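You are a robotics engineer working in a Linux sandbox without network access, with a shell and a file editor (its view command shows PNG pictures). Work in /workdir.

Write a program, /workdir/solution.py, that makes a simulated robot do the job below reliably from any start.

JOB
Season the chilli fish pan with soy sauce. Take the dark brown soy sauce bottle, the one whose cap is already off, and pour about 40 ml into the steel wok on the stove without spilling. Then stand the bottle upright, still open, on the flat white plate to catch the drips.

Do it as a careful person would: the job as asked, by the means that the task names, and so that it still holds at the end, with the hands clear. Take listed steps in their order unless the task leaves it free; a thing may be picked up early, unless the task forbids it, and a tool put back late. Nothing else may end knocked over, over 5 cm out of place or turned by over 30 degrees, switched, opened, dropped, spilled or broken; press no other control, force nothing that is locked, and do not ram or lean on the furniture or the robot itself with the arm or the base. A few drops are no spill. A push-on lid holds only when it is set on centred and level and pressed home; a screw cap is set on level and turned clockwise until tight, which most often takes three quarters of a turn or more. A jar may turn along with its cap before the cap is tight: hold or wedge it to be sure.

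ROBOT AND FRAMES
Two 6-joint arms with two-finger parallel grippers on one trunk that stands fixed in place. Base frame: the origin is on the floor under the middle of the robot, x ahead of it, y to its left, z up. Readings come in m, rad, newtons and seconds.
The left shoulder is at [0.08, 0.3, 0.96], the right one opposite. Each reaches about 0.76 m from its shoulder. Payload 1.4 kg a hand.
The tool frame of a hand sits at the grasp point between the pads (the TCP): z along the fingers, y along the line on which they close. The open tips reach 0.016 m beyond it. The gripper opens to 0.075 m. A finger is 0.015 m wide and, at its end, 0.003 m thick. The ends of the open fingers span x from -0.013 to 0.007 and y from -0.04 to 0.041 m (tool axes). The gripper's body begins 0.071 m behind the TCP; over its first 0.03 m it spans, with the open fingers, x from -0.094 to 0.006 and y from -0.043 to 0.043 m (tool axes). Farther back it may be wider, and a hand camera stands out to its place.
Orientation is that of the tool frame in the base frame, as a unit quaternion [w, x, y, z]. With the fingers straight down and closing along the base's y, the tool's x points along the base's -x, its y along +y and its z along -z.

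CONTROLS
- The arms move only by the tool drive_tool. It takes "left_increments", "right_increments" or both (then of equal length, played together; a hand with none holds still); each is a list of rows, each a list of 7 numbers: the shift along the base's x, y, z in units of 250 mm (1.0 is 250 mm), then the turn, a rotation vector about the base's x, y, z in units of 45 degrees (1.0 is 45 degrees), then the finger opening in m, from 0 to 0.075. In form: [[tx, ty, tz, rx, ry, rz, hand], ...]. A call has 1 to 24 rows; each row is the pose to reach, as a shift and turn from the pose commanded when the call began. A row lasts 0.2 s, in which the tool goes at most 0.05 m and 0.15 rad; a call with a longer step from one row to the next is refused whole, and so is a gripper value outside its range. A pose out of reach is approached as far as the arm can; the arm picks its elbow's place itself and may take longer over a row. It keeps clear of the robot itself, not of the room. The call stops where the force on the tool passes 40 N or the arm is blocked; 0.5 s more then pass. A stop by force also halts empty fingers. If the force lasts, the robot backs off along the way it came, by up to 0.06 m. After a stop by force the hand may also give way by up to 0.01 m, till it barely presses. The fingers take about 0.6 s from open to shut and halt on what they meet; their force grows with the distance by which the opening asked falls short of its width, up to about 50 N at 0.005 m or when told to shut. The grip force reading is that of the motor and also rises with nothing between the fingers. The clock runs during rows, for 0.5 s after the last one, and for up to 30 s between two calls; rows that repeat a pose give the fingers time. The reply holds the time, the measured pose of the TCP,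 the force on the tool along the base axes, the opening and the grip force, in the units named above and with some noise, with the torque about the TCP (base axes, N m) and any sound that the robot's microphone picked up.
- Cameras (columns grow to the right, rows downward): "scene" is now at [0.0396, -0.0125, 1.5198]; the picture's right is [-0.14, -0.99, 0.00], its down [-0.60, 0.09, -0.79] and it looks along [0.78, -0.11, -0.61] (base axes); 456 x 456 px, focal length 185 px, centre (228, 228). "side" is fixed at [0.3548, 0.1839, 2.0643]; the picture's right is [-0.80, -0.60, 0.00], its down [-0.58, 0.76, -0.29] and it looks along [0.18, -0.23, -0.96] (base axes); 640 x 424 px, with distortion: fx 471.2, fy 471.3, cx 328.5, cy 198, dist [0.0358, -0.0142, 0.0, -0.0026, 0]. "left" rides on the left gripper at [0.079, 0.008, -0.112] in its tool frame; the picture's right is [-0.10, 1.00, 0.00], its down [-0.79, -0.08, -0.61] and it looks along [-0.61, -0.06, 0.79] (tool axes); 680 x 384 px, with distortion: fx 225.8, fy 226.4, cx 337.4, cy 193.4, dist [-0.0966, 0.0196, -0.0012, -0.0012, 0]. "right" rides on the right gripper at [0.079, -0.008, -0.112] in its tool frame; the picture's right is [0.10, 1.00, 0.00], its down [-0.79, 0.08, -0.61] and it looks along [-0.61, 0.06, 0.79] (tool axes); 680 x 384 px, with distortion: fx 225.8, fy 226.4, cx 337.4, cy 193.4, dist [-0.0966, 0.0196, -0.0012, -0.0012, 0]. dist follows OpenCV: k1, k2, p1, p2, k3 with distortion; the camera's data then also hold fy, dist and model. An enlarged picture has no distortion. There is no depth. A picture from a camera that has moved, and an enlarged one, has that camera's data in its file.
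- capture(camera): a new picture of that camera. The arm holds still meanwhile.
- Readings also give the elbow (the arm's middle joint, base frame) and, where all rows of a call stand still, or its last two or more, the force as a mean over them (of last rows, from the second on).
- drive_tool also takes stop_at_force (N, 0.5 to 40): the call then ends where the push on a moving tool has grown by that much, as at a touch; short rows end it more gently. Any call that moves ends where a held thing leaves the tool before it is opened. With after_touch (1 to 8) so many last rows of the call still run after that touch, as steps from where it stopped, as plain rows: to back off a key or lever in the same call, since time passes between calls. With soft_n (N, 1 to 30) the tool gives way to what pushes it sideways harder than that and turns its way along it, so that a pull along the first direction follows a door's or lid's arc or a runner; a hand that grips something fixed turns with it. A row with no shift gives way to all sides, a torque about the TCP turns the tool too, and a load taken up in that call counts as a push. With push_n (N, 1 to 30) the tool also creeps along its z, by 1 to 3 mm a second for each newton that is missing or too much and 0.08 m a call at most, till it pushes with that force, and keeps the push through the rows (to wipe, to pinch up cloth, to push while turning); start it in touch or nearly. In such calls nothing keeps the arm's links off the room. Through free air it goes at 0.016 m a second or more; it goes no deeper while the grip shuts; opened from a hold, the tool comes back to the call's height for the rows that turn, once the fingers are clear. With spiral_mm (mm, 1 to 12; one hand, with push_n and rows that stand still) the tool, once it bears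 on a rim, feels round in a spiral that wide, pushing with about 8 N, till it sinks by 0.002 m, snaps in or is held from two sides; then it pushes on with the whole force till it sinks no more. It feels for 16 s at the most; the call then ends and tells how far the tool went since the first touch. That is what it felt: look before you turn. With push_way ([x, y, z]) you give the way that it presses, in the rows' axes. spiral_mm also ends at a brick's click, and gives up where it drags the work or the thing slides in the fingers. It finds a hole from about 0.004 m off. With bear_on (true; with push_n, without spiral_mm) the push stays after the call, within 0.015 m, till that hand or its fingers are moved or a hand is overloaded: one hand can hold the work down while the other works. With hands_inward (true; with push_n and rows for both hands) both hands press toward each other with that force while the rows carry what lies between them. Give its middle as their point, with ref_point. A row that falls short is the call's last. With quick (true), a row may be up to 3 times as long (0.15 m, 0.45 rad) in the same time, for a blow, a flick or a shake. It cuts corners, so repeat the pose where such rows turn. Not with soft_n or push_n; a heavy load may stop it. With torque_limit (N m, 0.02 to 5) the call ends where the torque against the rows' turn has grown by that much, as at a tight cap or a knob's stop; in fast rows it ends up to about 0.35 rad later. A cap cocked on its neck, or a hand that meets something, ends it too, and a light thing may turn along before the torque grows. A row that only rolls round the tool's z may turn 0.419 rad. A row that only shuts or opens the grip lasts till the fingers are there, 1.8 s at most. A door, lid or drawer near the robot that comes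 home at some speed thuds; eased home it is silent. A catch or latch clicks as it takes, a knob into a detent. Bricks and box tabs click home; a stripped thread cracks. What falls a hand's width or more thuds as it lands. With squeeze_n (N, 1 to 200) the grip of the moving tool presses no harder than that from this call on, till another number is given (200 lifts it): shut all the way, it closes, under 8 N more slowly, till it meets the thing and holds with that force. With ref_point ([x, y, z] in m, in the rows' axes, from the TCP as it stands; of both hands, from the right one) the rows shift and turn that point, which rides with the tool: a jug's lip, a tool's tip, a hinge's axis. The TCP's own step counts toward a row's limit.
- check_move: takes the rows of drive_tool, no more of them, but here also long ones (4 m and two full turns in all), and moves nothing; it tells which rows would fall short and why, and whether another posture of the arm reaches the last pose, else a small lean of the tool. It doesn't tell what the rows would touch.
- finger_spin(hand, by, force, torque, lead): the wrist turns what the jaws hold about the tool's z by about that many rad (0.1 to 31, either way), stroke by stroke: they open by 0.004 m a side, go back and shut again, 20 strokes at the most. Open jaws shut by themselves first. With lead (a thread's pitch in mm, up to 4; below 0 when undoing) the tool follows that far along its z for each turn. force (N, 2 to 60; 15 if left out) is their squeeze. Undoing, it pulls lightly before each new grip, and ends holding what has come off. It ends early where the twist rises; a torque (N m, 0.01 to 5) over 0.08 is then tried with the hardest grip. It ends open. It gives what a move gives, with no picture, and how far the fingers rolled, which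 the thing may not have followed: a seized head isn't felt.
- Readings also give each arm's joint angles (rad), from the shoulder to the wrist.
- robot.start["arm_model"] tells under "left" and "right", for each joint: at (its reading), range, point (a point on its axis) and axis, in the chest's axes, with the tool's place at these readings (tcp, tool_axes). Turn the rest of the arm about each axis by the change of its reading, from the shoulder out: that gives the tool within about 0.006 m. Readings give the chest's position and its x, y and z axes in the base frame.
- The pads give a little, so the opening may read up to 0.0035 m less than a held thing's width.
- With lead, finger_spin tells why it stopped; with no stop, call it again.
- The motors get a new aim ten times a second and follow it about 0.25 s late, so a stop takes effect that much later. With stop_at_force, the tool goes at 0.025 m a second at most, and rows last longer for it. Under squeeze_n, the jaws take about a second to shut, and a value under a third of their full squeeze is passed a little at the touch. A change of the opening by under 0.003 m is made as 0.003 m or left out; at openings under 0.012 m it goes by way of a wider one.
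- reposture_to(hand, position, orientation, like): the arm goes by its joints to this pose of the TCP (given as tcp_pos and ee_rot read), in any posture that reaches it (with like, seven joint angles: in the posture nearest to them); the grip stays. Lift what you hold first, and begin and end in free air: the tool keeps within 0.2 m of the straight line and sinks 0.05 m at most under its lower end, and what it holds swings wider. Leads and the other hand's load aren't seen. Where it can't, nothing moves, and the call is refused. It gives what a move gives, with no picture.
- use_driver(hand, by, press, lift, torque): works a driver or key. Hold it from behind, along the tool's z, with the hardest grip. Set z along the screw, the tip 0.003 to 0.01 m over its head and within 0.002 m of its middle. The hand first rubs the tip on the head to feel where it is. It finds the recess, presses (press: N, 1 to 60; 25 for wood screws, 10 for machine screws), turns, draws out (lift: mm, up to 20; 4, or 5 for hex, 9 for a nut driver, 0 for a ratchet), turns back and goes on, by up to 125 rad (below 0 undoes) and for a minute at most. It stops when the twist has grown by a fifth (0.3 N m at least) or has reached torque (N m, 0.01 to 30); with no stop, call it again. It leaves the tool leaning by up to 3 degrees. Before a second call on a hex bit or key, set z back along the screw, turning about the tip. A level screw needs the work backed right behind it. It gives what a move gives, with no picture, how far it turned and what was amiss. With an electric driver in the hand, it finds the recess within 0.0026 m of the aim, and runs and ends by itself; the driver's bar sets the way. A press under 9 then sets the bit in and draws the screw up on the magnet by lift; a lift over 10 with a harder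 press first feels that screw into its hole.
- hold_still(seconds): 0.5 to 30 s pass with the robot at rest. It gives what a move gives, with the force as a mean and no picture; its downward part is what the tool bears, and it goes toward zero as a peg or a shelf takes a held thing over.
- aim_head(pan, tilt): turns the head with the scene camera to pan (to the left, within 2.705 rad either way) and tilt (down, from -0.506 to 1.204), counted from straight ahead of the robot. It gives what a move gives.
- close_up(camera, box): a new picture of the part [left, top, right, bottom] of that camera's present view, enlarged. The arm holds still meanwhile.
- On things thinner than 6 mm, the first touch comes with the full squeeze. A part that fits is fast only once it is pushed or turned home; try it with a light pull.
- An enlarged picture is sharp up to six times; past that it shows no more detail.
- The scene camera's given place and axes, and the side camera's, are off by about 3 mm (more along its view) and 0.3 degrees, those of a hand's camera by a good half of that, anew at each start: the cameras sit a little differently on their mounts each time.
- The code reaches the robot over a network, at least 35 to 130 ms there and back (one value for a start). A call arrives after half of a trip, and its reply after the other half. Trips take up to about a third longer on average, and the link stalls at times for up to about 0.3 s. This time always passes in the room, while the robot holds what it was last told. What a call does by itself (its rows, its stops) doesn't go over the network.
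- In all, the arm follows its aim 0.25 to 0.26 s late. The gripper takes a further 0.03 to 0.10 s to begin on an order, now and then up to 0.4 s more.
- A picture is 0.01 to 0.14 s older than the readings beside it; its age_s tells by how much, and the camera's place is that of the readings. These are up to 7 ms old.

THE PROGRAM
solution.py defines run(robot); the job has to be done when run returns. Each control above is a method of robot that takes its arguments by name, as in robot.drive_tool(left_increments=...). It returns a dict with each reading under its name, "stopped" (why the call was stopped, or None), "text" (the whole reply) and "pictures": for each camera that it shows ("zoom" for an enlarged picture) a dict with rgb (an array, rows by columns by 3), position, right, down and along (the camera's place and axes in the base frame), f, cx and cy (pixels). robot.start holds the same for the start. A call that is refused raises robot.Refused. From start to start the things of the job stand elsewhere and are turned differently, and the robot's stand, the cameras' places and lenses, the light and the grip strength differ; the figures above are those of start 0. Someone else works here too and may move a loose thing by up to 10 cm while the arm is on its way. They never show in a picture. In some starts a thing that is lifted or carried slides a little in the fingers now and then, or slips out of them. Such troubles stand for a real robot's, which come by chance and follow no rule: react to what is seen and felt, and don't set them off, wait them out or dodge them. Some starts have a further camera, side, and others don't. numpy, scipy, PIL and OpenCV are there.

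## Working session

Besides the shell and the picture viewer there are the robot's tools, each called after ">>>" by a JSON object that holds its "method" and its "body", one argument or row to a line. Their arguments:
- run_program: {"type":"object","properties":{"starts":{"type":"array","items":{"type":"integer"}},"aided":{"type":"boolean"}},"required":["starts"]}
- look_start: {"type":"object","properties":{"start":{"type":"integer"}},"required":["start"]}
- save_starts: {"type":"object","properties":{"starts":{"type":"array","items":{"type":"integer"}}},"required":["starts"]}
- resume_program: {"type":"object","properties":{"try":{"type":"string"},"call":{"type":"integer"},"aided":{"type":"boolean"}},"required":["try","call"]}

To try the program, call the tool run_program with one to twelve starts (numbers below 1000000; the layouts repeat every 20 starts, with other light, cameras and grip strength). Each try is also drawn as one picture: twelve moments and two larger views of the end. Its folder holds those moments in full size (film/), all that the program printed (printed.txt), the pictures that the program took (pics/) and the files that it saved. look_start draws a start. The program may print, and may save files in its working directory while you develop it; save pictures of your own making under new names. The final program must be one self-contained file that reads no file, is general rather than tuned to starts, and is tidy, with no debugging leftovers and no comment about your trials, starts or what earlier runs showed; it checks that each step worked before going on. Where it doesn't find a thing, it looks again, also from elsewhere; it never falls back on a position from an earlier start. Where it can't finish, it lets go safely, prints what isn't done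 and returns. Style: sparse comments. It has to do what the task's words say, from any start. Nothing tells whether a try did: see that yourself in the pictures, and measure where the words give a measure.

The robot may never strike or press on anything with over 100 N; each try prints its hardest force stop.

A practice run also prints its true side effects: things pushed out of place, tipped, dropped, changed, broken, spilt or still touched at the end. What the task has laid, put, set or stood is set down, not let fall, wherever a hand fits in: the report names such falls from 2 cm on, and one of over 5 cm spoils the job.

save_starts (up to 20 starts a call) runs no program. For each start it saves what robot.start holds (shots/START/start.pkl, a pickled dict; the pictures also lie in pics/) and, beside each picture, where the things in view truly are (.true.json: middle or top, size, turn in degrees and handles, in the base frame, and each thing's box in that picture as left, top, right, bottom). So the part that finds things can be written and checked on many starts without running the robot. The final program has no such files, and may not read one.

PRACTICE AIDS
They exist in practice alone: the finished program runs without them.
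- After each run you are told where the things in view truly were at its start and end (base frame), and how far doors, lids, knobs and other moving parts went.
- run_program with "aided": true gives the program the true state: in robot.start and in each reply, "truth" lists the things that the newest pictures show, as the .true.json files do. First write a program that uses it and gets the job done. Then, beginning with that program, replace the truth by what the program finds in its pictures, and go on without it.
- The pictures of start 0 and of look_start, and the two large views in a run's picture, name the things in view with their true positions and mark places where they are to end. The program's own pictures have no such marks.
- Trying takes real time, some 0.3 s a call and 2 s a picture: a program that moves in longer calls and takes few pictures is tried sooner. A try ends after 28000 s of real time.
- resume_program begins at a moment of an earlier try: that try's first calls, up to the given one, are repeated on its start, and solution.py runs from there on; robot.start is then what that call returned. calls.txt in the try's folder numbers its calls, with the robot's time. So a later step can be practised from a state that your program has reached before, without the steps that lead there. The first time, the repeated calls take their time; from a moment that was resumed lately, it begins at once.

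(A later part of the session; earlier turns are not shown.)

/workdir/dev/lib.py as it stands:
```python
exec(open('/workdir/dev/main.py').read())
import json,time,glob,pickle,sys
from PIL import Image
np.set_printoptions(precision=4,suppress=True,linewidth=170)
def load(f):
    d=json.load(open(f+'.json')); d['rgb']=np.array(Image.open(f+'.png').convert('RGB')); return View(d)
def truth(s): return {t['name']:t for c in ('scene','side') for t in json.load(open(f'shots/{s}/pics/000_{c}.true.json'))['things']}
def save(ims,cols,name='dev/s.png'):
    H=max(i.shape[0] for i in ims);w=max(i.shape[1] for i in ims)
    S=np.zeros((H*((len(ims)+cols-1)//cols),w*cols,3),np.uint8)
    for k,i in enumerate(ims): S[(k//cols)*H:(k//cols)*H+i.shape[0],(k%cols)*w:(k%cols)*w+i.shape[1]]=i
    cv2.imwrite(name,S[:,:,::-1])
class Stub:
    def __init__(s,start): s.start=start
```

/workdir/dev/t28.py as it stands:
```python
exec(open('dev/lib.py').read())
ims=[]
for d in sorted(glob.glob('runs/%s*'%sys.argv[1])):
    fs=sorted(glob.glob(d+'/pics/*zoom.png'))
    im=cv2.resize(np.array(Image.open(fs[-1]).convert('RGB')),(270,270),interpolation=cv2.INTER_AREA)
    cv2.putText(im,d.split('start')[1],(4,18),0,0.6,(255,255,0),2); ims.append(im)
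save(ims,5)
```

>>> {"method": "run_program", "body": {
  "starts": [140,141,142,143,144,145,146,147,148,149]
}}

```text
start 140: the program ran to its end; ended at 183 s after 191 calls; force stops 0; side effects: none; picture: runs/030_start140/film.png
truly, at the start (base frame, m): soy sauce bottle middle [0.402, 0.114, 0.994], turned -46.0 degrees; steel kadai middle [0.722, -0.11, 1.076], turned -89.0 degrees; serving plate middle [0.65, 0.15, 0.92], turned -90.0 degrees; back left burner knob middle [0.572, -0.255, 0.954], turned to 0.0 degrees (shut 0.0, open 170.0); back right burner knob middle [0.572, -0.388, 0.954], turned to 0.0 degrees (shut 0.0, open 170.0); front left burner knob middle [0.572, -0.122, 0.954], turned to 0.0 degrees (shut 0.0, open 170.0); bottle cap middle [0.55, 0.45, 0.918], turned -90.0 degrees; front right burner knob middle [0.572, -0.521, 0.954], turned to 0.0 degrees (shut 0.0, open 170.0); igniter button middle [0.59, -0.057, 0.951], slid to -0.0 (shut 0.0, open 0.006); top drawer unit drawer middle [0.612, 0.385, 0.779], slid to 0.0 (shut 0.0, open 0.475); pan support middle [0.717, -0.425, 1.012], turned -41.0 degrees; small burner head middle [0.717, -0.425, 1.008], turned -40.0 degrees; steel skimmer middle [0.658, -0.165, 1.103], turned -142.0 degrees; tablespoon middle [0.53, 0.65, 0.919], turned -90.0 degrees; pan support middle [0.722, -0.11, 1.012], turned -43.0 degrees; second drawer unit drawer middle [0.612, 0.385, 0.635], slid to 0.0 (shut 0.0, open 0.475)
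truly, at the end (base frame, m): soy sauce bottle middle [0.654, 0.149, 1.0], turned -39.0 degrees; steel kadai middle [0.722, -0.11, 1.076], turned -89.0 degrees; serving plate middle [0.65, 0.15, 0.92], turned -90.0 degrees; back left burner knob middle [0.572, -0.255, 0.954], turned to 0.0 degrees (shut 0.0, open 170.0); back right burner knob middle [0.572, -0.388, 0.954], turned to 0.0 degrees (shut 0.0, open 170.0); front left burner knob middle [0.572, -0.122, 0.954], turned to 0.0 degrees (shut 0.0, open 170.0); front right burner knob middle [0.572, -0.521, 0.954], turned to 0.0 degrees (shut 0.0, open 170.0); bottle cap middle [0.55, 0.45, 0.918], turned -90.0 degrees; steel skimmer middle [0.658, -0.165, 1.103], turned -142.0 degrees; igniter button middle [0.59, -0.057, 0.951], slid to -0.0 (shut 0.0, open 0.006)
truly, parts that move: back left burner knob turns from 0 (shut) to 170 (open) degrees: 0 at the start, 0 to 0 on the way, 0 at the end; back right burner knob turns from 0 (shut) to 170 (open) degrees: 0 at the start, 0 to 0 on the way, 0 at the end; front left burner knob turns from 0 (shut) to 170 (open) degrees: 0 at the start, 0 to 0 on the way, 0 at the end; front right burner knob turns from 0 (shut) to 170 (open) degrees: 0 at the start, 0 to 0 on the way, 0 at the end; igniter button slides from 0 (shut) to 6 (open) mm: -0 at the start, -0 to -0 on the way, -0 at the end; top drawer unit drawer slides from 0 (shut) to 475 (open) mm: 0 at the start, 0 to 0 on the way, 0 at the end; second drawer unit drawer slides from 0 (shut) to 475 (open) mm: 0 at the start, 0 to 0 on the way, 0 at the end
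Poured 39 of 122 ml.
Done: the bottle stands open on the plate.

start 141: the program ran to its end; ended at 122 s after 146 calls; force stops 0; side effects: none; picture: runs/030_start141/film.png
truly, at the start (base frame, m): soy sauce bottle middle [0.424, 0.162, 0.994], turned 2.0 degrees; steel kadai middle [0.672, -0.06, 1.076], turned -89.0 degrees; serving plate middle [0.584, 0.268, 0.92], turned 168.0 degrees; back right burner knob middle [0.522, -0.338, 0.954], turned to 0.0 degrees (shut 0.0, open 170.0); back left burner knob middle [0.522, -0.205, 0.954], turned to 0.0 degrees (shut 0.0, open 170.0); front right burner knob middle [0.522, -0.471, 0.954], turned to 0.0 degrees (shut 0.0, open 170.0); bottle cap middle [0.5, 0.5, 0.918], turned -90.0 degrees; front left burner knob middle [0.522, -0.072, 0.954], turned to 0.0 degrees (shut 0.0, open 170.0); tablespoon middle [0.48, 0.7, 0.919], turned -90.0 degrees; igniter button middle [0.54, -0.007, 0.951], slid to -0.0 (shut 0.0, open 0.006); pan support middle [0.667, -0.375, 1.012], turned -41.0 degrees; small burner head middle [0.667, -0.375, 1.008], turned -40.0 degrees; top drawer unit drawer middle [0.562, 0.435, 0.779], slid to 0.0 (shut 0.0, open 0.475); steel skimmer middle [0.608, -0.115, 1.103], turned -142.0 degrees
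truly, at the end (base frame, m): soy sauce bottle middle [0.586, 0.266, 1.0], turned 15.0 degrees; steel kadai middle [0.672, -0.06, 1.076], turned -89.0 degrees; serving plate middle [0.584, 0.268, 0.92], turned 168.0 degrees; back right burner knob middle [0.522, -0.338, 0.954], turned to 0.0 degrees (shut 0.0, open 170.0); back left burner knob middle [0.522, -0.205, 0.954], turned to 0.0 degrees (shut 0.0, open 170.0); front right burner knob middle [0.522, -0.471, 0.954], turned to 0.0 degrees (shut 0.0, open 170.0); front left burner knob middle [0.522, -0.072, 0.954], turned to 0.0 degrees (shut 0.0, open 170.0); igniter button middle [0.54, -0.007, 0.951], slid to -0.0 (shut 0.0, open 0.006); bottle cap middle [0.5, 0.5, 0.918], turned -90.0 degrees; pan support middle [0.667, -0.375, 1.012], turned -41.0 degrees; small burner head middle [0.667, -0.375, 1.008], turned -40.0 degrees; steel skimmer middle [0.608, -0.115, 1.103], turned -142.0 degrees
truly, parts that move: back right burner knob turns from 0 (shut) to 170 (open) degrees: 0 at the start, 0 to 0 on the way, 0 at the end; back left burner knob turns from 0 (shut) to 170 (open) degrees: 0 at the start, 0 to 0 on the way, 0 at the end; front right burner knob turns from 0 (shut) to 170 (open) degrees: 0 at the start, 0 to 0 on the way, 0 at the end; front left burner knob turns from 0 (shut) to 170 (open) degrees: 0 at the start, 0 to 0 on the way, 0 at the end; igniter button slides from 0 (shut) to 6 (open) mm: -0 at the start, -0 to -0 on the way, -0 at the end; top drawer unit drawer slides from 0 (shut) to 475 (open) mm: 0 at the start, 0 to 0 on the way, 0 at the end
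Poured 40 of 106 ml.
Done: the bottle stands open on the plate.

start 142: the program ran to its end; ended at 155 s after 188 calls; force stops 0; side effects: none; picture: runs/030_start142/film.png
truly, at the start (base frame, m): soy sauce bottle middle [0.406, 0.158, 0.994], turned 43.0 degrees; steel kadai middle [0.672, -0.16, 1.076], turned -89.0 degrees; serving plate middle [0.58, 0.139, 0.92], turned -171.0 degrees; back left burner knob middle [0.522, -0.305, 0.954], turned to 0.0 degrees (shut 0.0, open 170.0); front left burner knob middle [0.522, -0.172, 0.954], turned to 0.0 degrees (shut 0.0, open 170.0); back right burner knob middle [0.522, -0.438, 0.954], turned to 0.0 degrees (shut 0.0, open 170.0); tablespoon middle [0.48, 0.6, 0.919], turned -90.0 degrees; bottle cap middle [0.5, 0.4, 0.918], turned -90.0 degrees; igniter button middle [0.54, -0.107, 0.951], slid to -0.0 (shut 0.0, open 0.006); front right burner knob middle [0.522, -0.571, 0.954], turned to 0.0 degrees (shut 0.0, open 170.0); steel skimmer middle [0.608, -0.215, 1.103], turned -142.0 degrees; pan support middle [0.672, -0.16, 1.012], turned -43.0 degrees; large burner head middle [0.672, -0.16, 1.008], turned -15.0 degrees; pan support middle [0.667, -0.475, 1.012], turned -41.0 degrees; small burner head middle [0.667, -0.475, 1.008], turned -40.0 degrees; top drawer unit drawer middle [0.562, 0.335, 0.779], slid to 0.0 (shut 0.0, open 0.475)
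truly, at the end (base frame, m): soy sauce bottle middle [0.57, 0.129, 1.0], turned 28.0 degrees; steel kadai middle [0.672, -0.16, 1.076], turned -89.0 degrees; serving plate middle [0.58, 0.139, 0.92], turned -171.0 degrees; tablespoon middle [0.48, 0.6, 0.919], turned -90.0 degrees; bottle cap middle [0.5, 0.4, 0.918], turned -90.0 degrees; front left burner knob middle [0.522, -0.172, 0.954], turned to 0.0 degrees (shut 0.0, open 170.0); igniter button middle [0.54, -0.107, 0.951], slid to -0.0 (shut 0.0, open 0.006); back left burner knob middle [0.522, -0.305, 0.954], turned to 0.0 degrees (shut 0.0, open 170.0); steel skimmer middle [0.608, -0.215, 1.103], turned -142.0 degrees; top drawer unit drawer middle [0.562, 0.335, 0.779], slid to 0.0 (shut 0.0, open 0.475)
truly, parts that move: back left burner knob turns from 0 (shut) to 170 (open) degrees: 0 at the start, 0 to 0 on the way, 0 at the end; front left burner knob turns from 0 (shut) to 170 (open) degrees: 0 at the start, 0 to 0 on the way, 0 at the end; back right burner knob turns from 0 (shut) to 170 (open) degrees: 0 at the start, 0 to 0 on the way, 0 at the end; igniter button slides from 0 (shut) to 6 (open) mm: -0 at the start, -0 to -0 on the way, -0 at the end; front right burner knob turns from 0 (shut) to 170 (open) degrees: 0 at the start, 0 to 0 on the way, 0 at the end; top drawer unit drawer slides from 0 (shut) to 475 (open) mm: 0 at the start, 0 to 0 on the way, 0 at the end; second drawer unit drawer slides from 0 (shut) to 475 (open) mm: 0 at the start, 0 to 0 on the way, 0 at the end
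The bottle slid in the fingers; taking it anew.
Poured 38 of 91 ml.
Done: the bottle stands open on the plate.

start 143: the program ran to its end; ended at 124 s after 150 calls; force stops 0; side effects: none; picture: runs/030_start143/film.png
truly, at the start (base frame, m): soy sauce bottle middle [0.386, 0.211, 0.994], turned 86.0 degrees; steel kadai middle [0.672, -0.06, 1.076], turned -89.0 degrees; serving plate middle [0.6, 0.2, 0.92], turned -90.0 degrees; back right burner knob middle [0.522, -0.338, 0.954], turned to 0.0 degrees (shut 0.0, open 170.0); back left burner knob middle [0.522, -0.205, 0.954], turned to 0.0 degrees (shut 0.0, open 170.0); front right burner knob middle [0.522, -0.471, 0.954], turned to 0.0 degrees (shut 0.0, open 170.0); bottle cap middle [0.5, 0.5, 0.918], turned -90.0 degrees; front left burner knob middle [0.522, -0.072, 0.954], turned to 0.0 degrees (shut 0.0, open 170.0); tablespoon middle [0.48, 0.7, 0.919], turned -90.0 degrees; igniter button middle [0.54, -0.007, 0.951], slid to -0.0 (shut 0.0, open 0.006); pan support middle [0.667, -0.375, 1.012], turned -41.0 degrees; small burner head middle [0.667, -0.375, 1.008], turned -40.0 degrees; top drawer unit drawer middle [0.562, 0.435, 0.779], slid to 0.0 (shut 0.0, open 0.475); steel skimmer middle [0.608, -0.115, 1.103], turned -142.0 degrees
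truly, at the end (base frame, m): soy sauce bottle middle [0.599, 0.2, 1.0], turned 90.0 degrees; steel kadai middle [0.672, -0.06, 1.076], turned -89.0 degrees; serving plate middle [0.6, 0.2, 0.92], turned -90.0 degrees; back right burner knob middle [0.522, -0.338, 0.954], turned to 0.0 degrees (shut 0.0, open 170.0); back left burner knob middle [0.522, -0.205, 0.954], turned to 0.0 degrees (shut 0.0, open 170.0); front right burner knob middle [0.522, -0.471, 0.954], turned to 0.0 degrees (shut 0.0, open 170.0); front left burner knob middle [0.522, -0.072, 0.954], turned to 0.0 degrees (shut 0.0, open 170.0); pan support middle [0.667, -0.375, 1.012], turned -41.0 degrees; small burner head middle [0.667, -0.375, 1.008], turned -40.0 degrees; steel skimmer middle [0.608, -0.115, 1.103], turned -142.0 degrees
truly, parts that move: back right burner knob turns from 0 (shut) to 170 (open) degrees: 0 at the start, 0 to 0 on the way, 0 at the end; back left burner knob turns from 0 (shut) to 170 (open) degrees: 0 at the start, 0 to 0 on the way, 0 at the end; front right burner knob turns from 0 (shut) to 170 (open) degrees: 0 at the start, 0 to 0 on the way, 0 at the end; front left burner knob turns from 0 (shut) to 170 (open) degrees: 0 at the start, 0 to 0 on the way, 0 at the end; igniter button slides from 0 (shut) to 6 (open) mm: -0 at the start, -0 to -0 on the way, -0 at the end; top drawer unit drawer slides from 0 (shut) to 475 (open) mm: 0 at the start, 0 to 0 on the way, 0 at the end
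Poured 41 of 90 ml.
Done: the bottle stands open on the plate.

start 144: the program ran to its end; ended at 127 s after 147 calls; force stops 0; side effects: none; picture: runs/030_start144/film.png
truly, at the start (base frame, m): soy sauce bottle middle [0.391, 0.153, 0.994], turned -79.0 degrees; steel kadai middle [0.672, -0.06, 1.076], turned -89.0 degrees; serving plate middle [0.584, 0.255, 0.92], turned 74.0 degrees; back right burner knob middle [0.522, -0.338, 0.954], turned to 0.0 degrees (shut 0.0, open 170.0); back left burner knob middle [0.522, -0.205, 0.954], turned to 0.0 degrees (shut 0.0, open 170.0); front right burner knob middle [0.522, -0.471, 0.954], turned to 0.0 degrees (shut 0.0, open 170.0); bottle cap middle [0.5, 0.5, 0.918], turned -90.0 degrees; front left burner knob middle [0.522, -0.072, 0.954], turned to 0.0 degrees (shut 0.0, open 170.0); tablespoon middle [0.48, 0.7, 0.919], turned -90.0 degrees; igniter button middle [0.54, -0.007, 0.951], slid to -0.0 (shut 0.0, open 0.006); pan support middle [0.667, -0.375, 1.012], turned -41.0 degrees; small burner head middle [0.667, -0.375, 1.008], turned -40.0 degrees; top drawer unit drawer middle [0.562, 0.435, 0.779], slid to 0.0 (shut 0.0, open 0.475); steel skimmer middle [0.608, -0.115, 1.103], turned -142.0 degrees
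truly, at the end (base frame, m): soy sauce bottle middle [0.581, 0.253, 1.0], turned -60.0 degrees; steel kadai middle [0.672, -0.06, 1.076], turned -89.0 degrees; serving plate middle [0.584, 0.255, 0.92], turned 74.0 degrees; back right burner knob middle [0.522, -0.338, 0.954], turned to 0.0 degrees (shut 0.0, open 170.0); back left burner knob middle [0.522, -0.205, 0.954], turned to 0.0 degrees (shut 0.0, open 170.0); front right burner knob middle [0.522, -0.471, 0.954], turned to 0.0 degrees (shut 0.0, open 170.0); front left burner knob middle [0.522, -0.072, 0.954], turned to 0.0 degrees (shut 0.0, open 170.0); igniter button middle [0.54, -0.007, 0.951], slid to -0.0 (shut 0.0, open 0.006); pan support middle [0.667, -0.375, 1.012], turned -41.0 degrees; small burner head middle [0.667, -0.375, 1.008], turned -40.0 degrees; bottle cap middle [0.5, 0.5, 0.918], turned -90.0 degrees; steel skimmer middle [0.608, -0.115, 1.103], turned -142.0 degrees
truly, parts that move: back right burner knob turns from 0 (shut) to 170 (open) degrees: 0 at the start, 0 to 0 on the way, 0 at the end; back left burner knob turns from 0 (shut) to 170 (open) degrees: 0 at the start, 0 to 0 on the way, 0 at the end; front right burner knob turns from 0 (shut) to 170 (open) degrees: 0 at the start, 0 to 0 on the way, 0 at the end; front left burner knob turns from 0 (shut) to 170 (open) degrees: 0 at the start, 0 to 0 on the way, 0 at the end; igniter button slides from 0 (shut) to 6 (open) mm: -0 at the start, -0 to -0 on the way, -0 at the end; top drawer unit drawer slides from 0 (shut) to 475 (open) mm: 0 at the start, 0 to 0 on the way, 0 at the end
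Poured 38 of 89 ml.
Done: the bottle stands open on the plate.

start 145: the program ran to its end; ended at 127 s after 165 calls; force stops 0; side effects: none; picture: runs/030_start145/film.png
truly, at the start (base frame, m): soy sauce bottle middle [0.374, 0.179, 0.994], turned -33.0 degrees; steel kadai middle [0.672, -0.06, 1.076], turned -89.0 degrees; serving plate middle [0.586, 0.213, 0.92], turned 95.0 degrees; back right burner knob middle [0.522, -0.338, 0.954], turned to 0.0 degrees (shut 0.0, open 170.0); back left burner knob middle [0.522, -0.205, 0.954], turned to 0.0 degrees (shut 0.0, open 170.0); front right burner knob middle [0.522, -0.471, 0.954], turned to 0.0 degrees (shut 0.0, open 170.0); bottle cap middle [0.5, 0.5, 0.918], turned -90.0 degrees; front left burner knob middle [0.522, -0.072, 0.954], turned to 0.0 degrees (shut 0.0, open 170.0); tablespoon middle [0.48, 0.7, 0.919], turned -90.0 degrees; igniter button middle [0.54, -0.007, 0.951], slid to -0.0 (shut 0.0, open 0.006); pan support middle [0.667, -0.375, 1.012], turned -41.0 degrees; small burner head middle [0.667, -0.375, 1.008], turned -40.0 degrees; top drawer unit drawer middle [0.562, 0.435, 0.779], slid to 0.0 (shut 0.0, open 0.475); steel skimmer middle [0.608, -0.115, 1.103], turned -142.0 degrees
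truly, at the end (base frame, m): soy sauce bottle middle [0.589, 0.213, 1.0], turned -23.0 degrees; steel kadai middle [0.672, -0.06, 1.076], turned -89.0 degrees; serving plate middle [0.586, 0.213, 0.92], turned 95.0 degrees; back right burner knob middle [0.522, -0.338, 0.954], turned to 0.0 degrees (shut 0.0, open 170.0); back left burner knob middle [0.522, -0.205, 0.954], turned to 0.0 degrees (shut 0.0, open 170.0); front right burner knob middle [0.522, -0.471, 0.954], turned to 0.0 degrees (shut 0.0, open 170.0); front left burner knob middle [0.522, -0.072, 0.954], turned to 0.0 degrees (shut 0.0, open 170.0); igniter button middle [0.54, -0.007, 0.951], slid to -0.0 (shut 0.0, open 0.006); pan support middle [0.667, -0.375, 1.012], turned -41.0 degrees; small burner head middle [0.667, -0.375, 1.008], turned -40.0 degrees; bottle cap middle [0.5, 0.5, 0.918], turned -90.0 degrees; steel skimmer middle [0.608, -0.115, 1.103], turned -142.0 degrees
truly, parts that move: back right burner knob turns from 0 (shut) to 170 (open) degrees: 0 at the start, 0 to 0 on the way, 0 at the end; back left burner knob turns from 0 (shut) to 170 (open) degrees: 0 at the start, 0 to 0 on the way, 0 at the end; front right burner knob turns from 0 (shut) to 170 (open) degrees: 0 at the start, 0 to 0 on the way, 0 at the end; front left burner knob turns from 0 (shut) to 170 (open) degrees: 0 at the start, 0 to 0 on the way, 0 at the end; igniter button slides from 0 (shut) to 6 (open) mm: -0 at the start, -0 to -0 on the way, -0 at the end; top drawer unit drawer slides from 0 (shut) to 475 (open) mm: 0 at the start, 0 to 0 on the way, 0 at the end
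Poured 42 of 116 ml.
Done: the bottle stands open on the plate.

start 146: the program ran to its end; ended at 121 s after 149 calls; force stops 0; side effects: none; picture: runs/030_start146/film.png
truly, at the start (base frame, m): soy sauce bottle middle [0.502, -0.093, 0.994], turned -111.0 degrees; steel kadai middle [0.433, -0.518, 1.076], turned -134.0 degrees; serving plate middle [0.551, -0.26, 0.92], turned -45.0 degrees; igniter button middle [0.377, -0.387, 0.951], slid to -0.0 (shut 0.0, open 0.006); front left burner knob middle [0.318, -0.42, 0.954], turned to 0.0 degrees (shut 0.0, open 170.0); steel skimmer middle [0.348, -0.511, 1.103], turned 173.0 degrees; large burner head middle [0.433, -0.518, 1.008], turned -60.0 degrees; pan support middle [0.433, -0.518, 1.012], turned -88.0 degrees; back left burner knob middle [0.224, -0.514, 0.954], turned to 0.0 degrees (shut 0.0, open 170.0); chopped garlic bowl middle [0.672, -0.396, 0.929], turned -135.0 degrees; back right burner knob middle [0.13, -0.608, 0.954], turned to 0.0 degrees (shut 0.0, open 170.0); salt pot lid middle [0.806, -0.361, 0.984], turned -135.0 degrees; gas stove middle [0.42, -0.719, 0.958], turned -135.0 degrees; salt pot middle [0.806, -0.361, 0.941], turned -127.0 degrees; bottle cap middle [0.707, 0.0, 0.918], turned -135.0 degrees
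truly, at the end (base frame, m): soy sauce bottle middle [0.557, -0.261, 1.0], turned -143.0 degrees; steel kadai middle [0.433, -0.518, 1.076], turned -134.0 degrees; serving plate middle [0.551, -0.26, 0.92], turned -45.0 degrees; front left burner knob middle [0.318, -0.42, 0.954], turned to 0.0 degrees (shut 0.0, open 170.0); steel skimmer middle [0.348, -0.511, 1.103], turned 173.0 degrees; back left burner knob middle [0.224, -0.514, 0.954], turned to 0.0 degrees (shut 0.0, open 170.0); back right burner knob middle [0.13, -0.608, 0.954], turned to 0.0 degrees (shut 0.0, open 170.0)
truly, parts that move: igniter button slides from 0 (shut) to 6 (open) mm: -0 at the start, -0 to -0 on the way, -0 at the end; front left burner knob turns from 0 (shut) to 170 (open) degrees: 0 at the start, 0 to 0 on the way, 0 at the end; back left burner knob turns from 0 (shut) to 170 (open) degrees: 0 at the start, 0 to 0 on the way, 0 at the end; back right burner knob turns from 0 (shut) to 170 (open) degrees: 0 at the start, 0 to 0 on the way, 0 at the end; top drawer unit drawer slides from 0 (shut) to 475 (open) mm: 0 at the start, 0 to 0 on the way, 0 at the end; second drawer unit drawer slides from 0 (shut) to 475 (open) mm: 0 at the start, 0 to 0 on the way, 0 at the end
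Poured 39 of 92 ml.
Done: the bottle stands open on the plate.

start 147: the program ran to its end; ended at 126 s after 152 calls; force stops 0; side effects: none; picture: runs/030_start147/film.png
truly, at the start (base frame, m): soy sauce bottle middle [0.562, -0.039, 0.994], turned 101.0 degrees; steel kadai middle [0.468, -0.482, 1.076], turned -134.0 degrees; serving plate middle [0.624, -0.214, 0.92], turned 140.0 degrees; front left burner knob middle [0.354, -0.385, 0.954], turned to 0.0 degrees (shut 0.0, open 170.0); igniter button middle [0.413, -0.352, 0.951], slid to -0.0 (shut 0.0, open 0.006); back left burner knob middle [0.259, -0.479, 0.954], turned to 0.0 degrees (shut 0.0, open 170.0); steel skimmer middle [0.383, -0.476, 1.103], turned 173.0 degrees; large burner head middle [0.468, -0.482, 1.008], turned -60.0 degrees; pan support middle [0.468, -0.482, 1.012], turned -88.0 degrees; back right burner knob middle [0.165, -0.573, 0.954], turned to 0.0 degrees (shut 0.0, open 170.0); small burner head middle [0.242, -0.702, 1.008], turned -85.0 degrees; pan support middle [0.242, -0.702, 1.012], turned -86.0 degrees; gas stove middle [0.455, -0.683, 0.958], turned -135.0 degrees; chopped garlic bowl middle [0.707, -0.361, 0.929], turned -135.0 degrees; front right burner knob middle [0.071, -0.667, 0.954], turned to 0.0 degrees (shut 0.0, open 170.0)
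truly, at the end (base frame, m): soy sauce bottle middle [0.626, -0.215, 1.0], turned 70.0 degrees; steel kadai middle [0.468, -0.482, 1.076], turned -134.0 degrees; serving plate middle [0.624, -0.214, 0.92], turned 140.0 degrees; front left burner knob middle [0.354, -0.385, 0.954], turned to 0.0 degrees (shut 0.0, open 170.0); steel skimmer middle [0.383, -0.476, 1.103], turned 173.0 degrees; back left burner knob middle [0.259, -0.479, 0.954], turned to 0.0 degrees (shut 0.0, open 170.0); pan support middle [0.468, -0.482, 1.012], turned -88.0 degrees; back right burner knob middle [0.165, -0.573, 0.954], turned to 0.0 degrees (shut 0.0, open 170.0)
truly, parts that move: front left burner knob turns from 0 (shut) to 170 (open) degrees: 0 at the start, 0 to 0 on the way, 0 at the end; igniter button slides from 0 (shut) to 6 (open) mm: -0 at the start, -0 to -0 on the way, -0 at the end; back left burner knob turns from 0 (shut) to 170 (open) degrees: 0 at the start, 0 to 0 on the way, 0 at the end; back right burner knob turns from 0 (shut) to 170 (open) degrees: 0 at the start, 0 to 0 on the way, 0 at the end; front right burner knob turns from 0 (shut) to 170 (open) degrees: 0 at the start, 0 to 0 on the way, 0 at the end; top drawer unit drawer slides from 0 (shut) to 475 (open) mm: 0 at the start, 0 to 0 on the way, 0 at the end; second drawer unit drawer slides from 0 (shut) to 475 (open) mm: 0 at the start, 0 to 0 on the way, 0 at the end
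Poured 40 of 97 ml.
Done: the bottle stands open on the plate.

start 148: the program ran to its end; ended at 123 s after 151 calls; force stops 0; side effects: none; picture: runs/030_start148/film.png
truly, at the start (base frame, m): soy sauce bottle middle [0.351, 0.2, 0.994], turned -4.0 degrees; steel kadai middle [0.672, -0.11, 1.076], turned -89.0 degrees; serving plate middle [0.59, 0.175, 0.92], turned -180.0 degrees; back left burner knob middle [0.522, -0.255, 0.954], turned to 0.0 degrees (shut 0.0, open 170.0); back right burner knob middle [0.522, -0.388, 0.954], turned to 0.0 degrees (shut 0.0, open 170.0); bottle cap middle [0.5, 0.45, 0.918], turned -90.0 degrees; front left burner knob middle [0.522, -0.122, 0.954], turned to 0.0 degrees (shut 0.0, open 170.0); tablespoon middle [0.48, 0.65, 0.919], turned -90.0 degrees; front right burner knob middle [0.522, -0.521, 0.954], turned to 0.0 degrees (shut 0.0, open 170.0); igniter button middle [0.54, -0.057, 0.951], slid to -0.0 (shut 0.0, open 0.006); pan support middle [0.667, -0.425, 1.012], turned -41.0 degrees; small burner head middle [0.667, -0.425, 1.008], turned -40.0 degrees; steel skimmer middle [0.608, -0.165, 1.103], turned -142.0 degrees; top drawer unit drawer middle [0.562, 0.385, 0.779], slid to 0.0 (shut 0.0, open 0.475); pan support middle [0.672, -0.11, 1.012], turned -43.0 degrees; large burner head middle [0.672, -0.11, 1.008], turned -15.0 degrees
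truly, at the end (base frame, m): soy sauce bottle middle [0.59, 0.176, 1.0], turned 1.0 degrees; steel kadai middle [0.672, -0.11, 1.076], turned -89.0 degrees; serving plate middle [0.59, 0.175, 0.92], turned -180.0 degrees; back left burner knob middle [0.522, -0.255, 0.954], turned to 0.0 degrees (shut 0.0, open 170.0); back right burner knob middle [0.522, -0.388, 0.954], turned to 0.0 degrees (shut 0.0, open 170.0); front left burner knob middle [0.522, -0.122, 0.954], turned to 0.0 degrees (shut 0.0, open 170.0); front right burner knob middle [0.522, -0.521, 0.954], turned to 0.0 degrees (shut 0.0, open 170.0); igniter button middle [0.54, -0.057, 0.951], slid to -0.0 (shut 0.0, open 0.006); bottle cap middle [0.5, 0.45, 0.918], turned -90.0 degrees; pan support middle [0.667, -0.425, 1.012], turned -41.0 degrees; small burner head middle [0.667, -0.425, 1.008], turned -40.0 degrees; steel skimmer middle [0.608, -0.165, 1.103], turned -142.0 degrees; pan support middle [0.672, -0.11, 1.012], turned -43.0 degrees; large burner head middle [0.672, -0.11, 1.008], turned -15.0 degrees
truly, parts that move: back left burner knob turns from 0 (shut) to 170 (open) degrees: 0 at the start, 0 to 0 on the way, 0 at the end; back right burner knob turns from 0 (shut) to 170 (open) degrees: 0 at the start, 0 to 0 on the way, 0 at the end; front left burner knob turns from 0 (shut) to 170 (open) degrees: 0 at the start, 0 to 0 on the way, 0 at the end; front right burner knob turns from 0 (shut) to 170 (open) degrees: 0 at the start, 0 to 0 on the way, 0 at the end; igniter button slides from 0 (shut) to 6 (open) mm: -0 at the start, -0 to -0 on the way, -0 at the end; top drawer unit drawer slides from 0 (shut) to 475 (open) mm: 0 at the start, 0 to 0 on the way, 0 at the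 end
Poured 39 of 102 ml.
Done: the bottle stands open on the plate.

start 149: the program ran to its end; ended at 123 s after 150 calls; force stops 0; side effects: none; picture: runs/030_start149/film.png
truly, at the start (base frame, m): soy sauce bottle middle [0.411, 0.205, 0.994], turned -75.0 degrees; steel kadai middle [0.672, -0.01, 1.076], turned -89.0 degrees; serving plate middle [0.584, 0.276, 0.92], turned 14.0 degrees; back right burner knob middle [0.522, -0.288, 0.954], turned to 0.0 degrees (shut 0.0, open 170.0); front right burner knob middle [0.522, -0.421, 0.954], turned to 0.0 degrees (shut 0.0, open 170.0); back left burner knob middle [0.522, -0.155, 0.954], turned to 0.0 degrees (shut 0.0, open 170.0); bottle cap middle [0.5, 0.55, 0.918], turned -90.0 degrees; front left burner knob middle [0.522, -0.022, 0.954], turned to 0.0 degrees (shut 0.0, open 170.0); tablespoon middle [0.48, 0.75, 0.919], turned -90.0 degrees; pan support middle [0.667, -0.325, 1.012], turned -41.0 degrees; small burner head middle [0.667, -0.325, 1.008], turned -40.0 degrees; top drawer unit drawer middle [0.562, 0.485, 0.779], slid to 0.0 (shut 0.0, open 0.475); igniter button middle [0.54, 0.043, 0.951], slid to -0.0 (shut 0.0, open 0.006); steel skimmer middle [0.608, -0.065, 1.103], turned -142.0 degrees
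truly, at the end (base frame, m): soy sauce bottle middle [0.587, 0.273, 1.0], turned -63.0 degrees; steel kadai middle [0.672, -0.01, 1.076], turned -89.0 degrees; serving plate middle [0.584, 0.276, 0.92], turned 14.0 degrees; back right burner knob middle [0.522, -0.288, 0.954], turned to 0.0 degrees (shut 0.0, open 170.0); front right burner knob middle [0.522, -0.421, 0.954], turned to 0.0 degrees (shut 0.0, open 170.0); back left burner knob middle [0.522, -0.155, 0.954], turned to 0.0 degrees (shut 0.0, open 170.0); front left burner knob middle [0.522, -0.022, 0.954], turned to 0.0 degrees (shut 0.0, open 170.0); pan support middle [0.667, -0.325, 1.012], turned -41.0 degrees; small burner head middle [0.667, -0.325, 1.008], turned -40.0 degrees; igniter button middle [0.54, 0.043, 0.951], slid to -0.0 (shut 0.0, open 0.006); steel skimmer middle [0.608, -0.065, 1.103], turned -142.0 degrees
truly, parts that move: back right burner knob turns from 0 (shut) to 170 (open) degrees: 0 at the start, 0 to 0 on the way, 0 at the end; front right burner knob turns from 0 (shut) to 170 (open) degrees: 0 at the start, 0 to 0 on the way, 0 at the end; back left burner knob turns from 0 (shut) to 170 (open) degrees: 0 at the start, 0 to 0 on the way, 0 at the end; front left burner knob turns from 0 (shut) to 170 (open) degrees: 0 at the start, 0 to 0 on the way, 0 at the end; top drawer unit drawer slides from 0 (shut) to 475 (open) mm: 0 at the start, 0 to 0 on the way, 0 at the end; igniter button slides from 0 (shut) to 6 (open) mm: -0 at the start, -0 to -0 on the way, -0 at the end
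Poured 41 of 93 ml.
Done: the bottle stands open on the plate.
```

```bash
cd /workdir && md5sum solution.py dev/solution_v22.py && wc -l solution.py && python dev/t28.py 030; ls
```

```text
1dfdf008b981c24d610eec50077dfe60  solution.py
1dfdf008b981c24d610eec50077dfe60  dev/solution_v22.py
1129 solution.py
dev
pics
runs
shots
solution.py
src
start0
```

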